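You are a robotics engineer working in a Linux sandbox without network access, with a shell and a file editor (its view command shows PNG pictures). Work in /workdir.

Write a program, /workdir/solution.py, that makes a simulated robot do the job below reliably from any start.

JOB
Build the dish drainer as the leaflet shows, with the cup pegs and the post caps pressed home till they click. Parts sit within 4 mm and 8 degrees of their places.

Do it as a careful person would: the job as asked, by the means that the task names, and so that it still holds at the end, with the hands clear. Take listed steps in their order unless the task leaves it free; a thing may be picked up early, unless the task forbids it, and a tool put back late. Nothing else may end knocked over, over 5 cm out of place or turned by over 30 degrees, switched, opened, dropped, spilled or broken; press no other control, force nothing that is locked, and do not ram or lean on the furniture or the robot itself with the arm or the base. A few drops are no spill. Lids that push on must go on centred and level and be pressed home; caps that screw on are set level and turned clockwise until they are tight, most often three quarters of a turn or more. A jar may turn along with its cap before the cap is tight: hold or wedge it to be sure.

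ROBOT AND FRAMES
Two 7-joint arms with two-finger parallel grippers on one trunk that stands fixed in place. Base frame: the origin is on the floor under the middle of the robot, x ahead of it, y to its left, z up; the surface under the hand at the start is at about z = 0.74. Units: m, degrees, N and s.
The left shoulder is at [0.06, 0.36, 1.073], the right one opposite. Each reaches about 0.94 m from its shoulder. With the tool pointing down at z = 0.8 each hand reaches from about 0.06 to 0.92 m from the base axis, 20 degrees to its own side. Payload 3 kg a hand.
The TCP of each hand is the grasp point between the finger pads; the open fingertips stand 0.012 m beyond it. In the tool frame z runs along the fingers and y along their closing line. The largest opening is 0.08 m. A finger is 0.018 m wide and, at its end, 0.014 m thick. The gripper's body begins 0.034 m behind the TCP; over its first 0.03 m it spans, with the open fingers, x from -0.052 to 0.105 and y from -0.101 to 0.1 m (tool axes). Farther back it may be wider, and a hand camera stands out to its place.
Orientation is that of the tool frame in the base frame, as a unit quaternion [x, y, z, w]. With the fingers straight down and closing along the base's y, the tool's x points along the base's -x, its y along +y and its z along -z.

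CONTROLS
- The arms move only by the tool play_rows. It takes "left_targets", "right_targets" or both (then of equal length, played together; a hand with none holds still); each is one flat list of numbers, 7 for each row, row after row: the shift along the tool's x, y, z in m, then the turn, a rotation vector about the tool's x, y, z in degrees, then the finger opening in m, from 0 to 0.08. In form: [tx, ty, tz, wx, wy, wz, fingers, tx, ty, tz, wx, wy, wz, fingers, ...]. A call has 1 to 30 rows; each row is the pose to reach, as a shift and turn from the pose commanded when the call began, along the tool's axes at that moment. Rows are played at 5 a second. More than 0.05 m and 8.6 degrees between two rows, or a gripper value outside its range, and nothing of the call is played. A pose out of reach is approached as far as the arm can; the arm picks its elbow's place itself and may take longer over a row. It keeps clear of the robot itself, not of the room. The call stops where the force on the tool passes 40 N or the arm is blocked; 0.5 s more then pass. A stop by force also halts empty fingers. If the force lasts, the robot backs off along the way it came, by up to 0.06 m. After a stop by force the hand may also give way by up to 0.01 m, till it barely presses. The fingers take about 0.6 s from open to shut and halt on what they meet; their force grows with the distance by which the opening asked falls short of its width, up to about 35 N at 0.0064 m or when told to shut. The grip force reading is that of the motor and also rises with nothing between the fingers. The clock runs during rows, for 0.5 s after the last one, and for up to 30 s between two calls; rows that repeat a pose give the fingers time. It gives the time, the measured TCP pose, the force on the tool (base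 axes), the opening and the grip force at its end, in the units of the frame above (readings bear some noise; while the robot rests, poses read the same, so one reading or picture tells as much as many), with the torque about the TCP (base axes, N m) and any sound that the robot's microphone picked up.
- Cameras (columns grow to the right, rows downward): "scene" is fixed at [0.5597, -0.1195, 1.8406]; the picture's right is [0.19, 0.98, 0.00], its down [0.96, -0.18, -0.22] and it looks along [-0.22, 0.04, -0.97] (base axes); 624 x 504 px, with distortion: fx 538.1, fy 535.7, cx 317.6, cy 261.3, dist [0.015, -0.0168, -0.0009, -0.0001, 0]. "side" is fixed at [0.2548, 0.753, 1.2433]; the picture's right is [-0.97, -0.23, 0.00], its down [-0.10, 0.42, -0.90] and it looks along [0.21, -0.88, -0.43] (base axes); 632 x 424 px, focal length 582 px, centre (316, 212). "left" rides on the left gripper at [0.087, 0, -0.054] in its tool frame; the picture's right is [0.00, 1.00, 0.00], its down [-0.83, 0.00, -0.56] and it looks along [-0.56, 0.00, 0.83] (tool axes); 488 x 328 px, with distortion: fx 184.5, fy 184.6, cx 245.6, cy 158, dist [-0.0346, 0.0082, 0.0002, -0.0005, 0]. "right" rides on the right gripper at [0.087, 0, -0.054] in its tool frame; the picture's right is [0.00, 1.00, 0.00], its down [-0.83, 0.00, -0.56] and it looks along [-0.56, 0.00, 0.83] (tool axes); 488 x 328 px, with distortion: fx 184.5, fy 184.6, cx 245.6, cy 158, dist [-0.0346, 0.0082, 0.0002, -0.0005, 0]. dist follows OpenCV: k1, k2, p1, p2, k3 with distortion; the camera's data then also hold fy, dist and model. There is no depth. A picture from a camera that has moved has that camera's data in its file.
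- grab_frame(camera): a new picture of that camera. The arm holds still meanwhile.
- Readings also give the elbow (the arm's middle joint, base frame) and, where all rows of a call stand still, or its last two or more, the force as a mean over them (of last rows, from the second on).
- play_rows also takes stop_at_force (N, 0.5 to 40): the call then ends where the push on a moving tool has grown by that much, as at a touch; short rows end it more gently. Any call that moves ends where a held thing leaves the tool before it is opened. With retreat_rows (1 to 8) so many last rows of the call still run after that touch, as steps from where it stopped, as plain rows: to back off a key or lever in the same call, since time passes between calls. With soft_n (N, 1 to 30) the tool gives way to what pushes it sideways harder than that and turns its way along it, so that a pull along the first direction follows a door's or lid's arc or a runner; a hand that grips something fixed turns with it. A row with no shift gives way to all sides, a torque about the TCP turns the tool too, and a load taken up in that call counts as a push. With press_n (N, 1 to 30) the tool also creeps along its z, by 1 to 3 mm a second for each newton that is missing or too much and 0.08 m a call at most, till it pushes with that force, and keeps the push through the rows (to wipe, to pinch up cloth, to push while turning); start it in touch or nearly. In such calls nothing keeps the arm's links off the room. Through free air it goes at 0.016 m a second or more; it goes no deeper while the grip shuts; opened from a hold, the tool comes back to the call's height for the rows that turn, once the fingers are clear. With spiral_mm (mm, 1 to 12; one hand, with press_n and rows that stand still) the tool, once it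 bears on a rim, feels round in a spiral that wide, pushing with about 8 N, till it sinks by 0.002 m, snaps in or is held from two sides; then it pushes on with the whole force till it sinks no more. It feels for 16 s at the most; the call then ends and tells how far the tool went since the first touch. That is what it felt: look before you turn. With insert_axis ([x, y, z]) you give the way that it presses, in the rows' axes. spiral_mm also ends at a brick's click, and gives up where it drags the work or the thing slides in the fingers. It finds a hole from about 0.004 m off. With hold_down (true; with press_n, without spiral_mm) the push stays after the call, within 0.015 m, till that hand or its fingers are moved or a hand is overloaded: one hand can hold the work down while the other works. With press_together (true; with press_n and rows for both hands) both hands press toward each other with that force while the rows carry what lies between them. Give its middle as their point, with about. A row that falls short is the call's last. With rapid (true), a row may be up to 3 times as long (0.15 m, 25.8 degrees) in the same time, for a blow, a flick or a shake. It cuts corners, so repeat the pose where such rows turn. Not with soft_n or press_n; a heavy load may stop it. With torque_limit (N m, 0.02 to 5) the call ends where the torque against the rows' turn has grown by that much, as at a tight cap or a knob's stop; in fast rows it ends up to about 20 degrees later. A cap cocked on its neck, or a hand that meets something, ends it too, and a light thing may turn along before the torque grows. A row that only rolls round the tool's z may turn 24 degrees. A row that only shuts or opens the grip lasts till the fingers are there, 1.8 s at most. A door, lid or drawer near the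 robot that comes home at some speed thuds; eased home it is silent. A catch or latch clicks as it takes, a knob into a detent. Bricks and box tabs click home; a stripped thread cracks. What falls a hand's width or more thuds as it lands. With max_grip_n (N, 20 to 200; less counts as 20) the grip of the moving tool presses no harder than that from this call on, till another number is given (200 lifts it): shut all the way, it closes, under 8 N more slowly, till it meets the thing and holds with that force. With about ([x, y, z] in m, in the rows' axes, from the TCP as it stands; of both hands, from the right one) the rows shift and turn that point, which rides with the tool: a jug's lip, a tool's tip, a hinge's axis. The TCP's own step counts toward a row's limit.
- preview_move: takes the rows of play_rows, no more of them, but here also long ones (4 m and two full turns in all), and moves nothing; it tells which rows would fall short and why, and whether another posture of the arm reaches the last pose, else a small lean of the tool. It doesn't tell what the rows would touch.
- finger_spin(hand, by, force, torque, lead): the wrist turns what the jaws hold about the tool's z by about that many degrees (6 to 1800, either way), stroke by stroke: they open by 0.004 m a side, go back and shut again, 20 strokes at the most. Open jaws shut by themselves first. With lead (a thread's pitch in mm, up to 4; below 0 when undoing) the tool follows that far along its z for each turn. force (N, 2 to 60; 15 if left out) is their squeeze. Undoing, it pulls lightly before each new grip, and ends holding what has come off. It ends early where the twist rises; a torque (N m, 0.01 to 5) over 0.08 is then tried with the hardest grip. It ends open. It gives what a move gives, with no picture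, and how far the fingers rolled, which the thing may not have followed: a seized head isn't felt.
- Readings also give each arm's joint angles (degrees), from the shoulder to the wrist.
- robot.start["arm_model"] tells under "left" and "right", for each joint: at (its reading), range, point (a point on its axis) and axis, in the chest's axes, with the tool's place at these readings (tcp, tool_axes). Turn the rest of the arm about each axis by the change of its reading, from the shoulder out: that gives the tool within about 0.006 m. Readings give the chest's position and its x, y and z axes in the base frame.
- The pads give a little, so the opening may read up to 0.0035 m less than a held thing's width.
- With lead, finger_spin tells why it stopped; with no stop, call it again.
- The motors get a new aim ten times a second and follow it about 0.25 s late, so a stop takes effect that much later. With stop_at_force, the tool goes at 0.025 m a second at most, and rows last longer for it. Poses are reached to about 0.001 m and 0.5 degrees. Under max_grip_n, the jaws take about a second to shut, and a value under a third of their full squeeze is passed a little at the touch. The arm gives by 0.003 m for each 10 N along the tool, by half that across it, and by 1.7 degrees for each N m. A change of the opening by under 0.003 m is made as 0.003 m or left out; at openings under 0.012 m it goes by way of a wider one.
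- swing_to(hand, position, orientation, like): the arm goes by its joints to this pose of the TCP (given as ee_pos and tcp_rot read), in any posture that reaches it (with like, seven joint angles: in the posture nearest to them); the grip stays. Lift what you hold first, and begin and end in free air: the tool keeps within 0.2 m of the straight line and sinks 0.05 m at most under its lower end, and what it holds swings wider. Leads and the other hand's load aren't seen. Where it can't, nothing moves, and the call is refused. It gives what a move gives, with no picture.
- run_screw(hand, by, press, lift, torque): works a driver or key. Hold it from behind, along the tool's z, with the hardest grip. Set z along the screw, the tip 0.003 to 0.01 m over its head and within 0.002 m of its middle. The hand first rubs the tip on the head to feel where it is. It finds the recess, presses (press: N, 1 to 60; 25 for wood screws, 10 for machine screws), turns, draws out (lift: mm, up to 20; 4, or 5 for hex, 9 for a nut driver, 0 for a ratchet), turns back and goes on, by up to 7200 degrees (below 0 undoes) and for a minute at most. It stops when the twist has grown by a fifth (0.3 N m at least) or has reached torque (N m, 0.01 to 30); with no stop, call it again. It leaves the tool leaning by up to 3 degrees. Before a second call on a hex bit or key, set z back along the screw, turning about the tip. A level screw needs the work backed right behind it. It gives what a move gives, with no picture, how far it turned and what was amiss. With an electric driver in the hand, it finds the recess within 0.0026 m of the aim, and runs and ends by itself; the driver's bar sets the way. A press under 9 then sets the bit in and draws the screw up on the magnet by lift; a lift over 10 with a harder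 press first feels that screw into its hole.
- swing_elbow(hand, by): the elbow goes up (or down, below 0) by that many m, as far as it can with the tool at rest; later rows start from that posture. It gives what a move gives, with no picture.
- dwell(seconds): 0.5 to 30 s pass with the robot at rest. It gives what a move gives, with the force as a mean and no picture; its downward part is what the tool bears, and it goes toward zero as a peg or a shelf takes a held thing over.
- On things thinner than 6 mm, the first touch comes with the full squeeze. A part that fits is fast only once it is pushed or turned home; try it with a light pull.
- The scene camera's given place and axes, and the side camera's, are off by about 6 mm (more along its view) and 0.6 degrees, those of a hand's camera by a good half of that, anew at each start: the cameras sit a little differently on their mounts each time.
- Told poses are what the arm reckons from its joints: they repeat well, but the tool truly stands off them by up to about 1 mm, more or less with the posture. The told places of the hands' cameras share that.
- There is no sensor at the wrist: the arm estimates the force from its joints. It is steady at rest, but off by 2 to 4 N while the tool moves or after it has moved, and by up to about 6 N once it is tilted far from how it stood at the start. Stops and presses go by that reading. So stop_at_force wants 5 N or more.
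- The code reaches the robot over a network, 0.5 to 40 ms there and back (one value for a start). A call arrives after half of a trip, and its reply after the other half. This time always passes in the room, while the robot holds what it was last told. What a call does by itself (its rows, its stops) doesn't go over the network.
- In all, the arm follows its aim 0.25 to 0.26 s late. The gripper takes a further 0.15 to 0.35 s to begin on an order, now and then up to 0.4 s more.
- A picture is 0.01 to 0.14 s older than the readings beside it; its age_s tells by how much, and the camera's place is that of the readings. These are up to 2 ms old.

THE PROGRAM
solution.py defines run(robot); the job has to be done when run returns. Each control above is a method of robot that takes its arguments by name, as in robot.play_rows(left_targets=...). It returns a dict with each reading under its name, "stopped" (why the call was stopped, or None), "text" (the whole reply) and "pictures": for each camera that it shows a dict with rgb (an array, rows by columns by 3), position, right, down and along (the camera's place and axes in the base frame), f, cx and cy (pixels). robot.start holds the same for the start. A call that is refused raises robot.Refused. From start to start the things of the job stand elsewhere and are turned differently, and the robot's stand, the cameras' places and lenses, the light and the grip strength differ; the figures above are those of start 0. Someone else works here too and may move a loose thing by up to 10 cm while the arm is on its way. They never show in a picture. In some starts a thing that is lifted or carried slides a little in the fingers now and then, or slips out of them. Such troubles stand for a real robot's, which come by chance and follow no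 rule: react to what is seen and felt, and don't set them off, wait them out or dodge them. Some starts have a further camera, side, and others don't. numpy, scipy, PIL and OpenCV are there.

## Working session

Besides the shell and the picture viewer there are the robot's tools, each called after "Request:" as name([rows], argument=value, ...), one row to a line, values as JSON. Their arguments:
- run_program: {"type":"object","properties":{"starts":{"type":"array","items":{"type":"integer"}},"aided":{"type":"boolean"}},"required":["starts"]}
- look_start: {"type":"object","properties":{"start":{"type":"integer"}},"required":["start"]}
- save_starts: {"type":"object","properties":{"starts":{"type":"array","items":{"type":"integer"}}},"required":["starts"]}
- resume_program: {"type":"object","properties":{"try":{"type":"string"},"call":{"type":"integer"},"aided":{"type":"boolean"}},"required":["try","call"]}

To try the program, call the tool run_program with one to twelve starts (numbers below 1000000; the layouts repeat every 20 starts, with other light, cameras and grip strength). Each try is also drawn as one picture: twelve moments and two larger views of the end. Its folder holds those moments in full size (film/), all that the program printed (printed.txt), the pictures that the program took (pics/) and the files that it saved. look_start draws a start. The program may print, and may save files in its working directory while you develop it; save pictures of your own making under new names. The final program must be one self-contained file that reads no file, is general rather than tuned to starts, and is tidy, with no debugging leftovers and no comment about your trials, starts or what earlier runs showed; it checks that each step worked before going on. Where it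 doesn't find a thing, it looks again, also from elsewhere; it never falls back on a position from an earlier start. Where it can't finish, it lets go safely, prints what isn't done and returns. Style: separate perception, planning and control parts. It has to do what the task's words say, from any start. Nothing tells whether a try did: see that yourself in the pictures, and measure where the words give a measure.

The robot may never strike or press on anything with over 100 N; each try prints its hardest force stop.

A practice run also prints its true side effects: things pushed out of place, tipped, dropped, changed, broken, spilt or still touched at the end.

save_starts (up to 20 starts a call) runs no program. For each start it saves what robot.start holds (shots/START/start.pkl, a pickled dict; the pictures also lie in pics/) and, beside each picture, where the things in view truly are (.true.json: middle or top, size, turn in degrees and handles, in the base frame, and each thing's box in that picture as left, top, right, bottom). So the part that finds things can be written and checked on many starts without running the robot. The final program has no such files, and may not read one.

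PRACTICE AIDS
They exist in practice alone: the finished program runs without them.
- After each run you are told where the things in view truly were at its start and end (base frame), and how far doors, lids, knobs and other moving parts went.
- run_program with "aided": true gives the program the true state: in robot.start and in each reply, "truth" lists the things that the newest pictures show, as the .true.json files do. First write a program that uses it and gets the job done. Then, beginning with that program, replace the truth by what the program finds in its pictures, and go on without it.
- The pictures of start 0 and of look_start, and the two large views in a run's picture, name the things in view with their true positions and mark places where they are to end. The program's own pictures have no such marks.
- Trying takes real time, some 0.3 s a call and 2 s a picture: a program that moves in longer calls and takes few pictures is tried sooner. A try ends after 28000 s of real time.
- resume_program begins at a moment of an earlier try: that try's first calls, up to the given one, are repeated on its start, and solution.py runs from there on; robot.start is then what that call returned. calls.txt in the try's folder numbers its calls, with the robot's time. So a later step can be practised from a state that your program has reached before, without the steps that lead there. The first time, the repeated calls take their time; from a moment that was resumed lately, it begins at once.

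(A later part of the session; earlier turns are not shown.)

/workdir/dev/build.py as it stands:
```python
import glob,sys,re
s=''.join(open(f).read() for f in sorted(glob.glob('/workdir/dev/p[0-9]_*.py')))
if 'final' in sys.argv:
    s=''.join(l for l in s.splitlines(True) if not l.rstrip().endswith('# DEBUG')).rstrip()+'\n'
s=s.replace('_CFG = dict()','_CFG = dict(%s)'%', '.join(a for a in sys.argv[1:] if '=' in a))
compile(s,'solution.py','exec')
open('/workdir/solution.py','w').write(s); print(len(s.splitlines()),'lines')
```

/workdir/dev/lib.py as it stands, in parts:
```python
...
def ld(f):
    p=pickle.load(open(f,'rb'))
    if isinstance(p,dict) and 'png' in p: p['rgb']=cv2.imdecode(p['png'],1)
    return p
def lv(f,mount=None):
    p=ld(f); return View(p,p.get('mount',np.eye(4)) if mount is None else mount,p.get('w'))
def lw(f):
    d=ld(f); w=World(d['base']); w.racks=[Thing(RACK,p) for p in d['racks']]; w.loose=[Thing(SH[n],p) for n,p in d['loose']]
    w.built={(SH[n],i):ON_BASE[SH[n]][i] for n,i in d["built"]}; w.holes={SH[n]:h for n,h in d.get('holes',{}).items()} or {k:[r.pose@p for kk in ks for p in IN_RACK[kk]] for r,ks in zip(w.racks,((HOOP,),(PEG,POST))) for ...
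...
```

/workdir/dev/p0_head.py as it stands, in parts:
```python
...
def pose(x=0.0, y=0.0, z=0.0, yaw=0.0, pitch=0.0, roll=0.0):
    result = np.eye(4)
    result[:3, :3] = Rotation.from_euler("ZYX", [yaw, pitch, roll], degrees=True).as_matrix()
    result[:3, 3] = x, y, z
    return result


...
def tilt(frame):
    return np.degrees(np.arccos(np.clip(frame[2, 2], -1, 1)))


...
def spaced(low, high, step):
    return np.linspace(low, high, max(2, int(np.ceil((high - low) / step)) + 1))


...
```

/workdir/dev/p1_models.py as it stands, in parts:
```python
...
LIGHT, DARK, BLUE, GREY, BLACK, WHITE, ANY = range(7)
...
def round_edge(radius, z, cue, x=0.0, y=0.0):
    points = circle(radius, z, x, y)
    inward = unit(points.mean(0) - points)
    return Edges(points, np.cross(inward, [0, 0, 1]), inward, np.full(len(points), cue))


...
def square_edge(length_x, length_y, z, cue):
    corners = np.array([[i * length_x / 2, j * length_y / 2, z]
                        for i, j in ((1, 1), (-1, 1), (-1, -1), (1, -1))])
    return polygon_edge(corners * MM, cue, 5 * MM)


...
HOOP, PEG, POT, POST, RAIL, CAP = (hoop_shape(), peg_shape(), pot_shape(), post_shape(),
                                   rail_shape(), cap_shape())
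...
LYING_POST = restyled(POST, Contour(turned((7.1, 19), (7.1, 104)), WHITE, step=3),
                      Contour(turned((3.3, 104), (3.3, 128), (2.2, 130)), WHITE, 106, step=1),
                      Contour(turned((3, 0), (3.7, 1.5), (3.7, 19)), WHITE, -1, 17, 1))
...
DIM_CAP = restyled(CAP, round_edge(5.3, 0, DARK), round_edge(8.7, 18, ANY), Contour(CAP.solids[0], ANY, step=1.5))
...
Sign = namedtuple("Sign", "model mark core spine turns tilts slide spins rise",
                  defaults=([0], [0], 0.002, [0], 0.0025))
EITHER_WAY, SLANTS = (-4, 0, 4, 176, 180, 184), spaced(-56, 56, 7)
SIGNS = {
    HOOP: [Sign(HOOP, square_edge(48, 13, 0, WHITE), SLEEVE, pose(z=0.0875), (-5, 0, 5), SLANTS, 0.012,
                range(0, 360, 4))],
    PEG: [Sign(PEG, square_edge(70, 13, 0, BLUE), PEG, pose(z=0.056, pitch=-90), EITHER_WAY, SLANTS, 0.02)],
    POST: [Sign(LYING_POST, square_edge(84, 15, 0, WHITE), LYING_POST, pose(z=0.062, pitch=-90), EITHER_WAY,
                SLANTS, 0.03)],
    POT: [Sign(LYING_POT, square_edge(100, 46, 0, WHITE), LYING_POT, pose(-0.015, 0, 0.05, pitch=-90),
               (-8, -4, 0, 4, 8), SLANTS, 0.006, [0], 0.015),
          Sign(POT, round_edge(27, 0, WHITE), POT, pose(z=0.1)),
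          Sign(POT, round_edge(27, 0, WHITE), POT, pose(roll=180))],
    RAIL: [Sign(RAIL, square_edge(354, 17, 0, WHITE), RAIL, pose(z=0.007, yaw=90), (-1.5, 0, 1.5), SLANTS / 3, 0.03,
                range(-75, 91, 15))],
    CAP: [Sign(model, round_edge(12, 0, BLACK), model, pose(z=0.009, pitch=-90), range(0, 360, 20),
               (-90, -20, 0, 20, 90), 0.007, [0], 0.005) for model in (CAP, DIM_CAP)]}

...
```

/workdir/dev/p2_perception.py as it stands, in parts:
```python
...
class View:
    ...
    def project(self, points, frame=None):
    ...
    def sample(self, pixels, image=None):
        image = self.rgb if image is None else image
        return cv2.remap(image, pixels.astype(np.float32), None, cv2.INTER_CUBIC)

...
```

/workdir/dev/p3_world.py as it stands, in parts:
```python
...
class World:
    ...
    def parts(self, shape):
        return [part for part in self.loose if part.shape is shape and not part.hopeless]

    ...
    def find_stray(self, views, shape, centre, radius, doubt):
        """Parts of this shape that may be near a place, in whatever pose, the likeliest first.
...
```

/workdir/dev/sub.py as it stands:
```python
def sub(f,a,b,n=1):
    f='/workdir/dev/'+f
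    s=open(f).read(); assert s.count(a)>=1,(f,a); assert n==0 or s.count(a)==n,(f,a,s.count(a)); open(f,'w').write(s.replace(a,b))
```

```bash
cd /workdir/dev; cat p2_perception.py
```

```text
# ---------------------------------------------------------------------------
# Perception
# ---------------------------------------------------------------------------

Fit = namedtuple("Fit", "pose support count")

# How far a thing may be off a guess: its shift in m and its turn in degrees.
FLAT = np.array([0.02, 0.02, 1e-5, 1e-3, 1e-3, 10.0])
ROUND = np.array([0.02, 0.02, 1e-5, 1e-3, 1e-3, 1e-3])
LOOSE = np.array([0.02, 0.02, 0.006, 0.7, 0.7, 5.0])
SEATED = np.array([0.001, 0.001, 0.0005, 2.0, 2.0, 1.0])
GAMMA = 2.2
TABLE_AREA = (0.14, 0.96, -0.82, 0.58)
CELL = 0.01
LYING_HEIGHTS, PERCHED_HEIGHTS = spaced(0.005, 0.04, 0.004), spaced(0.047, 0.14, 0.008)


class View:
    """A picture with its camera. Its own fingers, at this opening, and the links of the arms hide some of it."""

    def __init__(self, picture, mount=np.eye(4), opening=None, links=()):
        axes = np.column_stack([picture["right"], picture["down"], picture["along"]])
        self.told = np.eye(4)
        self.told[:3, :3] = Rotation.from_matrix(axes).as_matrix()
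        self.told[:3, 3] = picture["position"]
        self.rgb = picture["rgb"].astype(np.float32)
        self.light = (self.rgb / 255) ** GAMMA
        self.size = np.array(self.rgb.shape[1::-1])
        self.focal = np.array([picture["f"], picture.get("fy", picture["f"])])
        self.centre = np.array([picture["cx"], picture["cy"]])
        self.distortion = picture.get("dist", np.zeros(5))
        self.opening, self.links = opening, links
        self.remount(mount)

    def remount(self, mount):
        self.frame = self.told @ mount
        self.eye = self.frame[:3, 3]
        self.free = np.zeros(self.rgb.shape[:2], np.uint8)
        self.free[4:-4, 4:-4] = 1
        for link in self.links:
            self.paint(self.free, link, 0)
        if self.opening is not None:
            palm = np.array([[-0.02, -0.1, -0.04], [0.019, 0.1, -0.034]])
            for box in [*finger_boxes(self.opening), palm]:
                self.paint(self.free, carry(self.tool, list(itertools.product(*box.T))), 0)

    def align(self, seen, place):
        """Move the camera so that a thing, which it saw at one pose, shows at the other."""
        self.remount(inverse(self.told) @ place @ inverse(seen) @ self.frame)

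    @property
    def tool(self):
        return self.told @ inverse(CAMERA)

    def project(self, points, frame=None):
        frame = self.frame if frame is None else frame
        local = (points - frame[:3, 3]) @ frame[:3, :3]
        flat = np.clip(local[..., :2] / np.maximum(local[..., 2:], 1e-4), -3, 3)
        x, y = flat[..., 0], flat[..., 1]
        k1, k2, p1, p2, k3 = self.distortion
        r2 = np.minimum(x * x + y * y, 4)
        gain = 1 + r2 * (k1 + r2 * (k2 + r2 * k3))
        bent = np.stack([x * gain + 2 * p1 * x * y + p2 * (r2 + 2 * x * x),
                         y * gain + p1 * (r2 + 2 * y * y) + 2 * p2 * x * y], -1)
        return bent * self.focal + self.centre

    def depth(self, points):
        return (points - self.eye) @ self.frame[:3, 2]

    def merit(self, points):
        """How well it shows the ground at these points: pixels to a mm, less for a slanting look."""
        rays = self.eye - points
        distance = np.linalg.norm(rays, axis=-1)
        return self.focal[0] * MM / distance * (rays[..., 2] / distance) ** 3

    def paint(self, image, solid, value):
        """Fill the outline of a convex solid, with a small margin."""
        solid = solid[self.depth(solid) > 0.005]
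        if len(solid):
            hull = cv2.convexHull(np.round(self.project(solid)).astype(np.int32))
            cv2.fillConvexPoly(image, hull, value)
            cv2.polylines(image, [hull], True, value, 3)

    def cover(self, solids):
        """For each pixel, the depth of the nearest of these solids."""
        nearest = np.where(self.free, np.inf, -np.inf).astype(np.float32)
        for solid in solids:
            layer = np.full(nearest.shape, np.inf, np.float32)
            self.paint(layer, solid, float(self.depth(solid).min()))
            np.minimum(nearest, layer, out=nearest)
        return nearest

    def sees(self, points, cover):
        pixels = np.clip(np.round(self.project(points)), 0, self.size - 1).astype(int)
        depth = self.depth(points)
        return (depth > 0.02) & (cover[pixels[:, 1], pixels[:, 0]] > depth - 0.01)

    def sample(self, pixels, image=None):
        image = self.rgb if image is None else image
        return cv2.remap(image, pixels.astype(np.float32), None, cv2.INTER_CUBIC)

    def visible_edges(self, shape, place, cover):
        """The model's edge points in view, with their pixels and inward normals in the picture."""
        edges = shape.edges(carry(inverse(place), self.eye))
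        edges = chosen(edges, self.sees(carry(place, edges.points), cover))
        pixels = self.project(carry(place, edges.points))
        along = self.project(carry(place, edges.points + edges.along * 1e-4)) - pixels
        inward = self.project(carry(place, edges.points + edges.inward * 1e-4)) - pixels
        normals = unit(along[:, ::-1] * [1, -1])
        return edges, pixels, normals * np.where((normals * inward).sum(1, keepdims=True) < 0, -1, 1)


def contrast(inner, outer, cue):
    """How strongly the colours on the two sides speak for an edge of this kind."""
    step = inner - outer
    signed = np.einsum("n...c,nc->n...", step, CUES[cue])
    unsigned = np.sqrt((step ** 2).mean(-1))
    is_any = (cue == ANY).reshape(-1, *[1] * (signed.ndim - 1))
    return np.where(is_any, unsigned, signed)


def trace(view, pixels, normals, cue, reach):
    """Along each normal: the offset of the best edge in pixels, and whether it is a clear one."""
    steps = np.arange(-reach - 1, reach + 1.01, 0.25)
    light = view.sample(pixels[:, None] + steps[:, None] * normals[:, None], view.light)
    level = np.maximum(light.mean((1, 2)), 1e-4)
    response = contrast(light[:, 6:], light[:, :-6], cue) / (GAMMA * level[:, None])
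    steps = steps[3:-3]
    peaks = np.zeros(response.shape, bool)
    peaks[:, 1:-1] = (response[:, 1:-1] >= response[:, :-2]) & (response[:, 1:-1] > response[:, 2:])
    ranked = np.where(peaks, response * np.exp(-0.5 * (steps / reach) ** 2), -np.inf)
    best, rows = np.clip(ranked.argmax(1), 1, len(steps) - 2), np.arange(len(pixels))
    before, peak, after = (response[rows, best + k] for k in (-1, 0, 1))
    offsets = steps[best] + 0.125 * (before - after) / np.minimum(before - 2 * peak + after, -1e-9)
    clear = peaks[rows, best] & (peak > 0.03 + 0.01 / level ** (1 / GAMMA))
    return np.where(clear, offsets, 0.0), clear


def adjust(residuals, values, spread):
    """One robust Gauss-Newton step on pixel residuals, with a prior that draws the values to zero."""
    now = residuals(values)
    slopes = np.stack([residuals(values + step) - now for step in np.diag(spread) * 1e-3], 1) * 1e3
    change = np.zeros(len(values))
    for scale in (2.0, 1.0, 0.5, 0.4, 0.4):
        weights = 4 / (1 + ((now + slopes @ change) / scale) ** 2)
        normal = slopes.T @ (slopes * weights[:, None]) + np.eye(len(values))
        change = -np.linalg.solve(normal, slopes.T @ (weights * now) + values / spread)
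    return values + change * spread


def match(view, shape, place, cover, reach):
    """Model points, their normals, the edge pixels found for them, and the count of points tried."""
    edges, pixels, normals = view.visible_edges(shape, place, cover)
    if not len(pixels):
        return edges.points, normals, pixels, 0
    offsets, clear = trace(view, pixels, normals, edges.cue, reach)
    found = pixels + offsets[:, None] * normals
    return edges.points[clear], normals[clear], found[clear], len(pixels)


def freed(shape):
    """The spread for a standing thing whose height is measured too."""
    return (FLAT if shape.symmetry else ROUND) + (0, 0, 0.001, 0, 0, 0)


def nudges(turns=(0,), heights=(0,)):
    return [pose(z=height, yaw=turn) for turn in turns for height in heights]


def leanings(shape):
    """The ways in which a part may lean in its holes."""
    return [pose(roll=lean) for lean in ((0, -2.5, 2.5, -5, 5) if shape is HOOP else (0,))]


def scan(views, covers, shape, guesses, shifts=np.zeros((1, 3))):
    """The guess, and its shift along its own axes, that puts the most contrast on the model's edges."""
    best_score, best = -np.inf, guesses[0]
    for place in guesses:
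        total, count = np.zeros(len(shifts)), 10
        for view, cover in zip(views, covers):
            edges, _, normals = view.visible_edges(shape, place, cover)
            if len(normals):
                keep = slice(None, None, 1 + len(normals) * len(views) // 200)
                edges, normals = chosen(edges, keep), normals[keep, None]
                pixels = view.project(carry(place, edges.points[:, None] + shifts))
                inner, outer = view.sample(pixels + 0.8 * normals), view.sample(pixels - 0.8 * normals)
                strength = contrast(inner, outer, edges.cue) / (20 + (inner + outer).mean(-1) / 2)
                total, count = total + np.tanh(3 * strength).sum(0), count + len(normals)
        if total.max() / count > best_score:
            best_score, best = total.max() / count, place @ pose(*shifts[total.argmax()])
    return best


def fit(views, shape, guess, spread=None, solids=(), radius=0.0, variants=None, pivot=0.0):
    """Refine a pose on the pictures' edges. Support is the share of visible edge that agrees.

    The search takes in level shifts up to the radius and the given variants of the guess.
    The thing turns about the point that lies at the pivot's height.
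    """
    if not views:
        return Fit(guess, 0.0, 0)
    if spread is None:
        spread = FLAT if shape.symmetry else ROUND
    solids = [solid for solid in solids if solid[:, 2].max() > guess[2, 3] + 0.02]
    covers = [view.cover(solids) for view in views]
    if radius or variants:
        pixel = np.linalg.norm(guess[:3, 3] - views[0].eye) / views[0].focal[0]
        line = np.unique(spaced(-radius, radius, np.clip(0.7 * pixel, 0.0006, 0.002)))
        shifts = lattice(line, line, [0])
        shifts = shifts[np.linalg.norm(shifts, axis=1) <= radius]
        guess = scan(views[:1], covers, shape, [guess @ variant for variant in variants or nudges()], shifts)

    def place(vector):
        return guess @ about(pivot, twist(vector))

    def residuals(vector):
        return np.concatenate([((view.project(carry(place(vector), points)) - found) * normals).sum(1)
                               for view, (points, normals, found, _) in zip(views, matches)])

    values = np.zeros(6)
    for reach in (2.5, 1.5, 1.25, 1.25):
        matches = [match(view, shape, place(values), cover, reach) for view, cover in zip(views, covers)]
        values = adjust(residuals, values, spread)
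    tried = sum(entry[3] for entry in matches)
    return Fit(place(values), (np.abs(residuals(values)) < 0.8).sum() / max(tried, 1), tried)


def fit_held(view, shape, held, least=-0.003, most=0.0):
    """A held part's pose in the tool frame, if it has swung between the pads or slid down this far."""
    handling = HANDLING[shape]
    swings = sorted(np.unique(spaced(-handling.swing, handling.swing, 1.2)), key=abs)
    slides = spaced(least, most, 0.0015) if most else [0]
    variants = [about(handling.height, pose(z=-slide, roll=swing)) for slide in slides for swing in swings]
    spread = np.array([1e-4, 3e-4, 0.002 if most else 1e-4, 1.2 if handling.swing else 0.01, 0.01, 0.01])
    # A hoop's leg is faint beside what lies behind it, so each of its swings is fitted by itself.
    model, groups = (HELD_HOOP, [[variant] for variant in variants]) if shape is HOOP else (shape, [variants])
    found = max((fit([view], model, view.tool @ held, spread, variants=group, pivot=handling.height)
                 for group in groups), key=lambda each: each.support)
    return found._replace(pose=inverse(view.tool) @ found.pose)


def table_grid(step, z, area=TABLE_AREA):
    x0, x1, y0, y1 = area
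    return np.stack(np.broadcast_arrays(np.arange(x0, x1, step)[:, None], np.arange(y0, y1, step), z), -1)


def cells(points, step=CELL):
    """The indices of these points in the table's grid."""
    first, last = np.array(TABLE_AREA[::2]), np.array(TABLE_AREA[1::2]) - step
    return tuple(np.round((np.clip(points[:, :2], first, last) - first) / step).astype(int).T)


def slope_map(views, masks, grid, cue):
    """Which way, and how clearly, the cue rises at the points of a level grid."""
    slopes, weights = 0, 1e-5
    for view, mask in zip(views, masks):
        pixels = view.project(grid)
        valid = cv2.erode(view.sample(pixels, mask), np.ones((3, 3))) * (view.depth(grid) > 0.02)
        weight = valid * view.merit(grid) ** 2
        colours = cv2.GaussianBlur(view.sample(pixels), (0, 0), 0.6)
        slope = np.stack(np.gradient(colours @ CUES[cue]))
        slopes = slopes + slope * weight / (np.linalg.norm(slope, axis=0) + 2 + 0.04 * colours.mean(-1))
        weights = weights + weight
    return (slopes / weights).astype(np.float32)


def spot(views, mark, heights, most, area=TABLE_AREA, solids=()):
    """Level poses at which a mark shows, the clearest first; what the solids hide is left out."""
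    radii = np.linalg.norm(mark.points[:, :2], axis=1)
    step = 0.004 if radii.max() > 0.1 else 0.002
    half, signs = int(radii.max() / step) + 2, np.where(mark.cue == mark.cue[0], 1, -1)[:, None]
    kernels = {}
    for turn in np.arange(-90, 90, max(2, 0.15 / radii.max())) if np.ptp(radii) > 0.005 else [0]:
        taps = np.round(carry(pose(yaw=turn), mark.points)[:, :2] / step).astype(int) + half
        kernels[turn] = np.zeros((2 * half + 1, 2 * half + 1, 2), np.float32)
        np.add.at(kernels[turn], tuple(taps.T), (carry(pose(yaw=turn), mark.inward) * signs)[:, :2] / len(taps))
    masks = [(view.cover(solids) == np.inf).astype(np.uint8) for view in views]
    ground = table_grid(step, TABLE, area)
    best, levels_and_turns = np.full(ground.shape[:2], -np.inf), np.zeros((*ground.shape[:2], 2))
    for height in heights:
        slopes = slope_map(views, masks, ground + (0, 0, height), mark.cue[0])
        for turn, kernel in kernels.items():
            score = sum(cv2.filter2D(slopes[k], -1, kernel[..., k], borderType=cv2.BORDER_CONSTANT) for k in (0, 1))
            levels_and_turns[score > best] = TABLE + height, turn
            np.maximum(best, score, out=best)
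    rows, columns = np.nonzero((best > 0.15) & (best >= cv2.dilate(best, np.ones((9, 9)))))
    order = np.argsort(-best[rows, columns])[:most]
    if _LAST.get('v'): print(np.round(best[rows, columns][order], 2))  # DEBUG
    return [pose(*ground[i, j, :2], *levels_and_turns[i, j]) for i, j in zip(rows[order], columns[order])]


def spot_standing(views, shape, most):
    """Rough poses of a thing that stands on the table."""
    return [at_height(place, TABLE) for place in spot(views, shape.mark, [shape.mark.points[0, 2]], most)]


def fit_fallen(views, model, guess, solids):
    """Refine the pose of a part that may lie in any way."""
    spread = np.array([0.003, 0.003, 0.003, 4, 4, 4 if model.symmetry else 1e-3])
    return fit(views, model, guess, spread, solids, pivot=model.height / 2)


def holes_near_foot(views, covers, place):
    """Whether a lying pot has been taken the wrong way round: its band of holes is nearer to the rim."""
    lead = 0
    for view, cover in zip(views, covers):
        for x, y, _ in circle(27, 0, count=72)[26:47]:
            lines = carry(place, [[(x, y, z) for z in spaced(low, low + 0.016, MM)] for low in (0.008, 0.076)])
            if view.sees(lines.reshape(-1, 3), cover).all():
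                foot, rim = np.log(view.sample(view.project(lines)).mean(-1) + 10).std(1)
                lead += np.tanh(20 * (foot - rim))
    return lead > 0


def follow_sign(views, sign, mark, solids):
    """Fit a fallen part, starting from the pose at which its mark showed."""
    solids = [solid for solid in solids if solid[:, 2].max() > mark[2, 3] + 0.005]
    covers, spine = [view.cover(solids) for view in views], mark
    fine = np.array([-2.5, 0, 2.5]) * np.ptp(sign.tilts) / 112
    for model, angles, slide, rise in ((sign.core, (sign.turns, sign.tilts, [0]), sign.slide, sign.rise),
                                       (sign.core, (fine / 2, fine, [0]), 0.003, 0.0025),
                                       (sign.model, ([0], [0], sign.spins), 0.001, 0.0025)):
        guesses = [spine @ pose(0, 0, 0, *turn) @ inverse(sign.spine) for turn in lattice(*angles)]
        shifts = lattice(spaced(-slide, slide, 0.002), (-0.5, 0, 0.5), spaced(-rise, rise, 0.0025)) * (1, rise, 1)
        spine = scan(views, covers, model, guesses, shifts @ sign.spine[:3, :3].T) @ sign.spine
    found = fit_fallen(views, sign.model, spine @ inverse(sign.spine), solids)
    if sign.model is LYING_POT and holes_near_foot(views, covers, found.pose):
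        return found._replace(pose=found.pose @ about(POT.height / 2, pose(roll=180)))
    return found


def find_base(view, support=0.55):
    guesses = [guess @ pose(yaw=turn) for guess in spot_standing([view], BASE, 2) for turn in (0, 180)]
    variants = nudges((-1.5, 0, 1.5), (-0.008, 0, 0.008))
    fits = [fit([view], BASE, guess, LOOSE, (), 0.012, variants) for guess in guesses]
    best = max(fits, key=lambda found: found.support * found.count, default=None)
    return best.pose if best and best.support > support else None


def calibrate(views, base):
    """The camera's true seat on its hand and the base's pose, from several views; None if they disagree."""
    spread = np.r_[[0.004] * 3, [0.5] * 3, 0.02, 0.02, 0.003, 1e-3, 1e-3, 10, [0.0003] * 3 * len(views)]
    values = np.zeros(len(spread))
    for radius, variants in ((0.014, nudges((-1, 0, 1), spaced(-0.012, 0.012, 0.006))), (0.004, nudges())):
        place = base @ twist(values[6:12])
        singles = [fit([view], BASE, place, LOOSE, (), radius, variants) for view in views]
        bar = max(0.4, 0.75 * max(single.support for single in singles))
        matches = [(view, *match(view, BASE, single.pose, view.cover(()), 1.25)[:3])
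                   for view, single in zip(views, singles) if single.support > bar]
        if len(matches) < 3:
            return None

        def residuals(vector):
            mount, place = twist(vector[:6]), base @ twist(vector[6:12])
            return np.concatenate([
                ((view.project(carry(place, points) + slack, view.told @ mount) - found) * normals).sum(1)
                for (view, points, normals, found), slack in zip(matches, vector[12:].reshape(-1, 3))])

        for _ in range(4):
            values = adjust(residuals, values, spread)
        for view in views:
            view.remount(twist(values[:6]))
    if np.abs(values[12:]).max() > 0.0015:
        return None
    return twist(values[:6]), base @ twist(values[6:12])


def wood_mask(view, base):
    """Which pixels show the table's wood: its hue is learnt round the base, and grey on the base."""
    logs = np.log(cv2.GaussianBlur(view.rgb, (0, 0), 1.0) + 6)
    hue = logs[..., 0] - logs[..., 2]
    cover, learnt = view.cover(()), []
    for ring in (square_edge(270, 420, 0, ANY), square_edge(140, 300, 8, ANY)):
        points = carry(base, ring.points)
        points = points[view.sees(points, cover)]
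        if len(points) < 20:
            return None
        learnt.append(view.sample(view.project(points)[None], hue))
    wood, grey = np.percentile(learnt[0], 70), np.median(learnt[1])
    return cv2.medianBlur((hue > grey + 0.6 * (wood - grey)).astype(np.uint8), 3) * view.free


def map_table(views, base):
    """The table's outline, and how high something may stand on each cell of its grid.

    Space is empty wherever some camera sees wood through it.
    """
    masks = [(view, mask) for view in views if (mask := wood_mask(view, base)) is not None]
    heights = np.zeros(table_grid(CELL, 0).shape[:2])
    standing = np.ones(heights.shape, bool)
    for height in np.arange(0, 0.3, CELL):
        grid = table_grid(CELL, TABLE + height)
        empty = np.any([(view.sample(view.project(grid), mask) > 0) & (view.depth(grid) > 0.02)
                        for view, mask in masks], 0)
        if height == 0:
            _, labels, sizes, _ = cv2.connectedComponentsWithStats(empty.astype(np.uint8), connectivity=4)
            top = labels == 1 + sizes[1:, cv2.CC_STAT_AREA].argmax()
            hull = cv2.convexHull(np.argwhere(top)[:, ::-1].astype(np.int32))
            inside = cv2.fillConvexPoly(np.zeros(heights.shape, np.uint8), hull, 1)
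            standing &= cv2.erode(inside, np.ones((5, 5))) > 0
        standing &= ~empty
        heights[standing] = height + CELL
    return inside > 0, heights
```

```bash
cd /workdir/dev; cat lib.py; cat p7_debug.py; cat xp.py; cat x2.py
```

```text
import pickle,glob,sys,time
exec(''.join(open(f).read() for f in sorted(glob.glob('/workdir/dev/p[0-9]_*.py'))))
_OFFLINE=True
from mont import mont
np.set_printoptions(precision=4,suppress=True,linewidth=200)
SH={s.name:s for s in ORDER}
def ld(f):
    p=pickle.load(open(f,'rb'))
    if isinstance(p,dict) and 'png' in p: p['rgb']=cv2.imdecode(p['png'],1)
    return p
def lv(f,mount=None):
    p=ld(f); return View(p,p.get('mount',np.eye(4)) if mount is None else mount,p.get('w'))
def lw(f):
    d=ld(f); w=World(d['base']); w.racks=[Thing(RACK,p) for p in d['racks']]; w.loose=[Thing(SH[n],p) for n,p in d['loose']]
    w.built={(SH[n],i):ON_BASE[SH[n]][i] for n,i in d["built"]}; w.holes={SH[n]:h for n,h in d.get('holes',{}).items()} or {k:[r.pose@p for kk in ks for p in IN_RACK[kk]] for r,ks in zip(w.racks,((HOOP,),(PEG,POST))) for k in ks}; w.table=d['table']; w.bench=d.get('bench',w.table); w.clutter=d['clutter']; w.leaflet=d.get('leaflet',w.leaflet); return w
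def draw(view,items,sc=2,solids=(),crop=None):
    im=cv2.resize(np.clip(view.rgb,0,255).astype(np.uint8)[:,:,::-1],None,fx=sc,fy=sc,interpolation=cv2.INTER_CUBIC)
    cov=view.cover(solids)
    for sh,pl in items:
        e,px,n=view.visible_edges(sh,pl,cov)
        if len(px)==0: continue
        off,cl=trace(view,px,n,e.cue,1.25)
        for p,o,c in zip(px,off,cl):
            q=(p+.5)*sc-.5
            cv2.circle(im,(int(round(q[0]*8)),int(round(q[1]*8))),8 if sc>2 else 4,(0,255,0) if c and abs(o)<.8 else (0,0,255),-1,cv2.LINE_AA,3)
    if crop: im=im[crop[2]*sc:crop[3]*sc,crop[0]*sc:crop[1]*sc]
    return im
def xy(T): return '(%.4f %.4f %.4f %.1f)'%(*T[:3,3],heading(T))
def topmap(w,p,extra=(),half=.2,px=480):
    t=np.r_[w.tops(p),w.clutter]; t=t[np.argsort(t[:,2])]; im=np.full((px,px,3),255,np.uint8); s=px/2/half
    cm=cv2.applyColorMap(np.arange(256,dtype=np.uint8)[None],cv2.COLORMAP_VIRIDIS)[0]
    def at(q): return (int(px/2-(q[1]-p.middle[1])*s),int(px/2-(q[0]-p.middle[0])*s))
    for q in t: cv2.circle(im,at(q),2,tuple(map(int,cm[int(np.clip((q[2]-.74)/.14,0,1)*255)])),-1)
    for q in p.tops: cv2.circle(im,at(q),1,(0,0,255),-1)
    for pts in extra:
        for q in pts: cv2.circle(im,at(q),1,(255,0,255),-1)
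    return im


import pickle, time  # DEBUG
_LAST = {}  # DEBUG
_CFG = dict()  # DEBUG
_N = [0]  # DEBUG
def _fmt(a):  # DEBUG
    if isinstance(a, Fit): return '%s|%.2f,%d' % (_fmt(a.pose), a.support, a.count)  # DEBUG
    if isinstance(a, Stand): return '[%.1f t%d o%.0f]' % (a.cost, a.turn, a.opening * 1e3)  # DEBUG
    if isinstance(a, np.ndarray) and a.shape == (4, 4): return '(%.4f %.4f %.4f %.1f)' % (*a[:3, 3], heading(a))  # DEBUG
    if isinstance(a, np.ndarray): return '[' + ' '.join('%.3g' % round(x, 4 if np.abs(a).max() < .1 else 2) for x in a.ravel()) + ']'  # DEBUG
    if isinstance(a, list): return '[' + ' '.join(map(_fmt, a)) + ']'  # DEBUG
    return str(a)  # DEBUG
def note(*a):  # DEBUG
    line = '%03d ' % _N[0] + ' '.join(map(_fmt, a))  # DEBUG
    if globals().get('_OFFLINE'): print(line)  # DEBUG
    else: open('log.txt', 'a').write(line + '\n')  # DEBUG
def keep(reply, cam, arm):  # DEBUG
    _N[0] += 1; picture = reply['pictures'][cam]  # DEBUG
    p = {k: v for k, v in picture.items() if k != 'rgb'}; p['png'] = cv2.imencode('.png', picture['rgb'])[1]  # DEBUG
    p['truth'] = reply.get('truth'); _LAST['truth'] = _LAST.get('truth', [])[-4:] + [p['truth'] or []]; p['time'] = _LAST.get('time')  # DEBUG
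    if arm: p.update(w=arm.width, mount=arm.mount, side=arm.side)  # DEBUG
    pickle.dump(p, open('v%03d.pkl' % _N[0], 'wb'))  # DEBUG
def dump(name, w):  # DEBUG
    pickle.dump(dict(base=w.base, racks=[r.pose for r in w.racks], loose=[(p.shape.name, p.pose) for p in w.loose], built=[(s.name, i) for (s, i), p in w.built.items() if p[2, 3] > 0], holes={s.name: h for s, h in w.holes.items()}, table=w.table, bench=w.bench, clutter=w.clutter, leaflet=w.leaflet), open(name + '.pkl', 'wb'))  # DEBUG
def debug_hold(view, shape, held, tag):  # DEBUG
    pickle.dump((shape.name, held, tag), open('h%03d.pkl' % _N[0], 'wb'))  # DEBUG
_RNG = []  # DEBUG
def debug_arm_drop(arm, part, giver):  # DEBUG
    shape = part.shape; _LAST['part'] = part  # DEBUG
    if not _RNG: _RNG.append(np.random.default_rng(int(abs(arm.robot.start['pictures'].get('scene', {'position': [0]})['position'][0]) * 1e4) + _CFG.get('seed', 0)))  # DEBUG
    arm.fuse = None  # DEBUG
    if not giver and _RNG[0].random() < _CFG.get(shape.name.split()[1], 0) and _LAST.get('n', 0) < _CFG.get('most', 99) and _N[0] > 25: arm.fuse = _RNG[0].uniform(0.06, _CFG.get('far', 0.6))  # DEBUG
def debug_drop(arm, poses, options):  # DEBUG
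    if not arm.load or getattr(arm, 'fuse', None) is None: return  # DEBUG
    last = arm.aim  # DEBUG
    for k, p in enumerate(poses):  # DEBUG
        arm.fuse -= np.linalg.norm(p[:3, 3] - last[:3, 3]); last = p  # DEBUG
        if arm.fuse < 0 or (options and k == 4):  # DEBUG
            rows = np.array(list(arm.rows(poses[:k + 3]).values())[0]).reshape(-1, 7); rows[k:, 6] = arm.width + 0.012  # DEBUG
            arm.read(arm.robot.play_rows(**{arm.side + '_targets': rows.ravel().tolist()}))  # DEBUG
            shape, arm.aim, arm.load, arm.fuse, arm.origin = arm.load.shape, arm.tool, None, None, None; _LAST['n'] = _LAST.get('n', 0) + 1  # DEBUG
            note('INJECT', p); raise Missed(shape, arm.tool[:3, 3])  # DEBUG
def debug_truth(part):  # DEBUG
    ts = [t for ts in _LAST.get('truth', []) for t in ts if t['name'] == part.shape.name]  # DEBUG
    t = min(ts, key=lambda t: np.linalg.norm(part.middle - t['centre']), default=None)  # DEBUG
    return t and 'true %s %s' % (_fmt((part.middle - t['centre']) * 1e3), t.get('tilt'))  # DEBUG
# usage: xp.py RUN_startN viewno script.py [k=v] -> solution.py that restores the world at that view and runs the script's xp(job)
import sys,glob,pickle,base64,zlib,subprocess
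d,n,script=sys.argv[1],int(sys.argv[2]),sys.argv[3]
subprocess.run(['python3','/workdir/dev/build.py',*sys.argv[4:]])
R=f'/workdir/runs/{d}/'
ld=lambda f:pickle.load(open(f,'rb'))
wf=sorted(f for f in glob.glob(R+'d[0-9]*.pkl') if int(f[-7:-4])<=n)
w=ld(wf[-1] if wf else R+'world.pkl')
mounts={'left':ld(R+'v008.pkl')['mount'],'right':ld(R+'v015.pkl')['mount']}
first=[]
for i in range(2,16):
    p=ld(R+f'v{i:03d}.pkl'); p['mount']=mounts[p['side']]; p.pop('truth'); first.append(p)
blob=base64.b64encode(zlib.compress(pickle.dumps((w,mounts,first)))).decode()
open('/workdir/solution.py','a').write(f'''
import base64,zlib
def restore(robot):
    d,mounts,first=pickle.loads(zlib.decompress(base64.b64decode("{blob}")))
    SH={{s.name:s for s in ORDER}}
    w=World(d['base']); w.racks=[Thing(RACK,p) for p in d['racks']]; w.loose=[Thing(SH[n],p) for n,p in d['loose']]
    w.built={{(SH[n],i):ON_BASE[SH[n]][i] for n,i in d["built"]}}; w.holes={{SH[n]:h for n,h in d['holes'].items()}}
    w.table,w.bench,w.clutter,w.leaflet=d['table'],d['bench'],d['clutter'],d['leaflet']
    w.first_views=[View(dict(p,rgb=cv2.imdecode(p['png'],1)),p['mount'],p['w']) for p in first]
    job=Job(robot); job.world=w; _N[0]=300
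    for side,arm in job.arms.items(): arm.mount=mounts[side]
    dump('world',w)
    return job
'''+open(script).read()+'''
def run(robot): xp(restore(robot))
''')
g=[l for l in open(R+'calls.txt') if 'grab_frame' in l]; print('call',g[n-1].split()[0])
def xp(job):
    job.survey=lambda: None
    try: job.build()
    except (Trouble, Stuck) as r: print('gave up', r)
    job.withdraw()
```

```bash
cd /workdir/dev; cat > /tmp/ed.py <<'EOF'
from sub import sub
sub('p1_models.py', '''EITHER_WAY, SLANTS = (-4, 0, 4, 176, 180, 184), spaced(-56, 56, 7)
''', '''EITHER_WAY, SLANTS = (-4, 0, 4, 176, 180, 184), spaced(-56, 56, 7)
ALL_ROUND, STEEP = range(0, 360, 20), (-90, -82, -74, -66, -59, 90)
''')
sub('p1_models.py', '''    PEG: [Sign(PEG, square_edge(70, 13, 0, BLUE), PEG, pose(z=0.056, pitch=-90), EITHER_WAY, SLANTS, 0.02)],
    POST: [Sign(LYING_POST, square_edge(84, 15, 0, WHITE), LYING_POST, pose(z=0.062, pitch=-90), EITHER_WAY,
                SLANTS, 0.03)],
''', '''    PEG: [Sign(PEG, square_edge(70, 13, 0, BLUE), PEG, pose(z=0.056, pitch=-90), EITHER_WAY, SLANTS, 0.02),
          Sign(PEG, round_edge(6.5, 0, BLUE), PEG, pose(z=0.06, pitch=-90), ALL_ROUND, STEEP, 0.036)],
    POST: [Sign(LYING_POST, square_edge(84, 15, 0, WHITE), LYING_POST, pose(z=0.062, pitch=-90), EITHER_WAY,
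                SLANTS, 0.03),
           Sign(POST, round_edge(7.9, 0, WHITE), POST, pose(z=0.104, pitch=-90), ALL_ROUND, STEEP, 0.016)],
''')
sub('p1_models.py', '''pose(z=0.009, pitch=-90), range(0, 360, 20),
               (-90, -20, 0, 20, 90), 0.007, [0], 0.005) for model in (CAP, DIM_CAP)]}''', '''pose(z=0.009, pitch=-90), ALL_ROUND,
               (-90, -20, 0, 20, 90), 0.007, [0], 0.005) for model in (CAP, DIM_CAP)]}''')
EOF
PYTHONPATH=. python3 /tmp/ed.py
cat > t42.py <<'EOF'
from lib import *
R='/workdir/runs/039_start66/'
def world(n):
    w=lw(R+'d%03d.pkl'%n)
    m={'left':ld(R+'v008.pkl')['mount'],'right':ld(R+'v015.pkl')['mount']}
    w.first_views=[lv(R+'v%03d.pkl'%i,m[ld(R+'v%03d.pkl'%i)['side']]) for i in range(2,16)]
    return w
for n,c,r in ((60,(.35,.1,.87),.24),(65,(.42,.08,.74),.24),(85,(.35,.1,.87),.176),(90,(.37,.06,.74),.176)):
    w=world(n); vs=[lv(R+'v%03d.pkl'%i) for i in range(n+1,n+6)]
    t=time.time(); s=w.find_stray(vs,PEG,np.array(c),r,.02); print('PEG',n,[(p.middle,tilt(p.pose),p.support) for p in s],time.time()-t)
    posts=w.parts(POST); w.loose=[p for p in w.loose if p not in posts]; w.holes={}
    t=time.time(); s=w.find_stray(vs,POST,np.array(c)+(.1,0,0),r,.02); print('POST',n,[(p.middle,round(tilt(p.pose)),p.support) for p in s],time.time()-t)
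print([p.middle for p in posts])
EOF
python3 t42.py
```

```text
000    stray cup peg [0.39 0.11 0.79] 0 0.94 408 True True
000    stray cup peg [0.39 0.11 0.79] 179 0.63 424 False True
PEG 60 [(array([0.3943, 0.1105, 0.7884]), np.float64(0.262174873735853), np.float64(0.9362745098039216))] 50.61686301231384
000    stray corner post [0.53 0.18 0.81] 1 0.92 265 True True
000    stray corner post [0.53 0.27 0.81] 1 0.84 530 True True
000    stray corner post [0.53 0.22 0.81] 1 0.83 398 True True
000    stray corner post [0.54 0.13 0.81] 0 0.8 294 True True
000    stray corner post [0.57 -0.14 0.88] 124 0.65 157 True True
000    stray corner post [0.4 0.11 0.78] 179 0.57 462 True False
000    stray corner post [0.64 0.23 0.69] 10 0.51 477 True False
POST 60 [(array([0.5344, 0.1757, 0.8114]), 1, np.float64(0.9169811320754717)), (array([0.5349, 0.2685, 0.811 ]), 1, np.float64(0.8433962264150944)), (array([0.5347, 0.2222, 0.8105]), 1, np.float64(0.8316582914572864)), (array([0.5355, 0.1309, 0.8109]), 0, np.float64(0.8027210884353742)), (array([ 0.5716, -0.1414,  0.8811]), 124, np.float64(0.6496815286624203))] 57.86388802528381
000    stray cup peg [0.39 0.11 0.79] 0 0.91 402 True True
000    stray cup peg [0.39 0.11 0.79] 180 0.67 415 False True
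PEG 65 [(array([0.3945, 0.1101, 0.7881]), np.float64(0.18597669169419104), np.float64(0.9054726368159204))] 53.483665227890015
000    stray corner post [0.54 0.13 0.81] 1 0.86 577 True True
000    stray corner post [0.53 0.27 0.81] 0 0.85 564 True True
000    stray corner post [0.54 0.18 0.81] 0 0.83 580 True True
000    stray corner post [0.53 0.22 0.81] 0 0.79 581 True True
POST 65 [(array([0.5356, 0.1309, 0.8104]), 1, np.float64(0.8596187175043327)), (array([0.5349, 0.2687, 0.8111]), 0, np.float64(0.8457446808510638)), (array([0.5352, 0.1769, 0.8107]), 0, np.float64(0.8275862068965517)), (array([0.535 , 0.2228, 0.8111]), 0, np.float64(0.7917383820998278))] 73.90744233131409
000    stray cup peg [0.39 0.11 0.79] 0 0.94 404 True True
000    stray cup peg [0.39 0.11 0.8] 179 0.58 429 False True
PEG 85 [(array([0.3941, 0.1106, 0.7892]), np.float64(0.3570557536691534), np.float64(0.9405940594059405))] 77.94385075569153
000    stray corner post [0.64 0.2 0.73] 31 0.64 153 True False
000    stray corner post [0.4 0.11 0.79] 180 0.5 467 True False
POST 85 [] 49.52856922149658
000    stray cup peg [0.39 0.11 0.79] 0 0.91 412 True True
000    stray cup peg [0.39 0.11 0.8] 179 0.56 362 False True
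PEG 90 [(array([0.3941, 0.1105, 0.7885]), np.float64(0.44861775903323775), np.float64(0.9053398058252428))] 49.866276025772095
000    stray corner post [0.39 0.11 0.79] 179 0.5 414 True False
POST 90 [] 49.007384300231934
[array([0.5364, 0.1313, 0.809 ]), array([0.5363, 0.1773, 0.809 ]), array([0.5362, 0.2233, 0.809 ]), array([0.536 , 0.2693, 0.809 ])]
```

```bash
cd /workdir/dev; cat > /tmp/ed.py <<'EOF'
from sub import sub
sub('p1_models.py', '''          Sign(POT, round_edge(27, 0, WHITE), POT, pose(z=0.1)),
''', '''          Sign(POT, round_edge(27, 0, WHITE), POT, pose(z=0.1), ALL_ROUND, (0, 9, 17, 25), 0.004),
''')
sub('p2_perception.py', 'np.log(view.sample(view.project(lines)).mean(-1) + 10).std(1)', 'np.log(view.sample(view.project(lines)).mean(-1).clip(0) + 10).std(1)')
EOF
PYTHONPATH=. python3 /tmp/ed.py; cat slips.py; python3 slips.py | tail -60
```

```text
import glob,re,sys,pickle,numpy as np,collections
tot=collections.Counter(); n=0
for d in sorted(glob.glob('/workdir/runs/0[1-9]*')):
    try: L=open(d+'/log.txt').read().splitlines()
    except: continue
    if not any('INSTALL post cap 3' in l or 'SLIP' in l for l in L): continue
    try: base=pickle.load(open(d+'/world.pkl','rb'))['base']
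    except: continue
    inv=np.linalg.inv(base); n+=1
    loc=lambda p:np.round((inv@np.r_[p,1])[:3]*1e3).astype(int)
    for i,l in enumerate(L):
        if ' SLIP ' in l:
            name=l.split()[3]; p=[float(x) for x in l.split('(')[1].split()[:3]]; tot[name]+=1
            f=next((m for m in L[i:] if ' FOUND ' in m and name in m),None)
            q=f and [float(x) for x in f.split('[')[1].split(']')[0].split()]
            hop=any('HOPELESS' in m and name in m for m in L[i:])
            if len(sys.argv)<2 or name in sys.argv: print(d[14:],name,loc(p),'->',f and loc(q),f and f.split(']')[1].split()[0],'HOPELESS' if hop else '')
print(n,tot)
017_start10 peg [ 13  -7 229] -> [-53 -37  20] 91 
017_start3 hoop [  26 -163  230] -> [ 98 733  50] 58 
022_start13 rail [-196   38   45] -> [-191   36   10] 2 
022_start13 rail [-195   37  114] -> [-191   36   10] 1 
022_start15 hoop [ 15 -93 229] -> [  30 -119   29] 87 
022_start6 peg [-38  -2 162] -> [-59  36  21] 99 
022_start8 pot [-148 -218  184] -> [   3 -500   21] 90 
022_start8 pot [-154 -230  368] -> [-186 -395   21] 89 
023_start13 hoop [  43 -313  119] -> [  46 -319   50] 6 
023_start15 hoop [  9  -9 308] -> [ -46 -194   19] 95 
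023_start15 hoop [ -50 -118  209] -> [  -1 -101   29] 89 
023_start19 post [ -6 352 264] -> [-46 341  30] 91 
023_start19 cap [-165  168  230] -> [-197  228   10] 179 
023_start19 cap [ -7 238 296] -> [  87 -169   20] 86 
023_start8 peg [ 37 -63 215] -> [ 75 -42  30] 101 
025_start5 hoop [  18 -243  120] -> [  23 -244   49] 3 
030_start20 hoop [  17 -172  149] -> [  45 -195   29] 91 
030_start20 peg [-40  -5 128] -> [-18 -47  19] 93 HOPELESS
033_start32 rail [-153  -58   45] -> [-155  -54    9] 0 
033_start37 hoop [  20 -241  123] -> [  15 -239   50] 6 
033_start37 peg [-109  231  133] -> [-111  214   10] 94 
033_start37 peg [-39  -3 125] -> [-28  -2  30] 88 
033_start41 rail [-155   41   68] -> [-123   46   10] 0 
033_start41 hoop [  45 -287  119] -> [  48 -280   50] 6 
036_start13 pot [ -10 -185  140] -> [ -46 -231   50] 0 
036_start15 hoop [  28 -351  119] -> [  33 -349   49] 0 
036_start3 peg [-149    8  129] -> [-185   12   10] 92 
036_start3 pot [-106 -297  113] -> [-104 -295   50] 0 
036_start5 rail [-152   30   63] -> [-153   48    9] 91 
037_start53 hoop [  35 -164  149] -> [  16 -169   30] 89 
037_start53 rail [-145   31  151] -> [-189   37   10] 0 
037_start53 cap [-84 168 200] -> [-72 199  10] 0 HOPELESS
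039_start57 hoop [  19 -246  137] -> [  34 -226   30] 117 
039_start57 pot [-100 -308  128] -> [-113 -275   30] 92 
039_start58 rail [-152   46   45] -> [-152   48    9] 0 
039_start60 peg [-149   12  127] -> [-117   -6    9] 93 
039_start60 rail [ 126 -244   46] -> [ 147 -262    9] 92 
039_start62 hoop [  -8 -228  136] -> [ -21 -143   19] 89 
039_start62 hoop [ -17 -384  119] -> [ -22 -384   49] 6 
039_start62 peg [-60 287 124] -> [-131  328    9] 92 
039_start66 peg [-141  223  125] -> None None 
83 Counter({'hoop': 14, 'peg': 10, 'rail': 8, 'pot': 5, 'cap': 3, 'post': 1})
```

```bash
cd /workdir/dev; python3 build.py hoop=0.15 peg=0.45 pot=0.55 post=0.35 seed=11 far=0.5 most=6
```

```text
2573 lines
```

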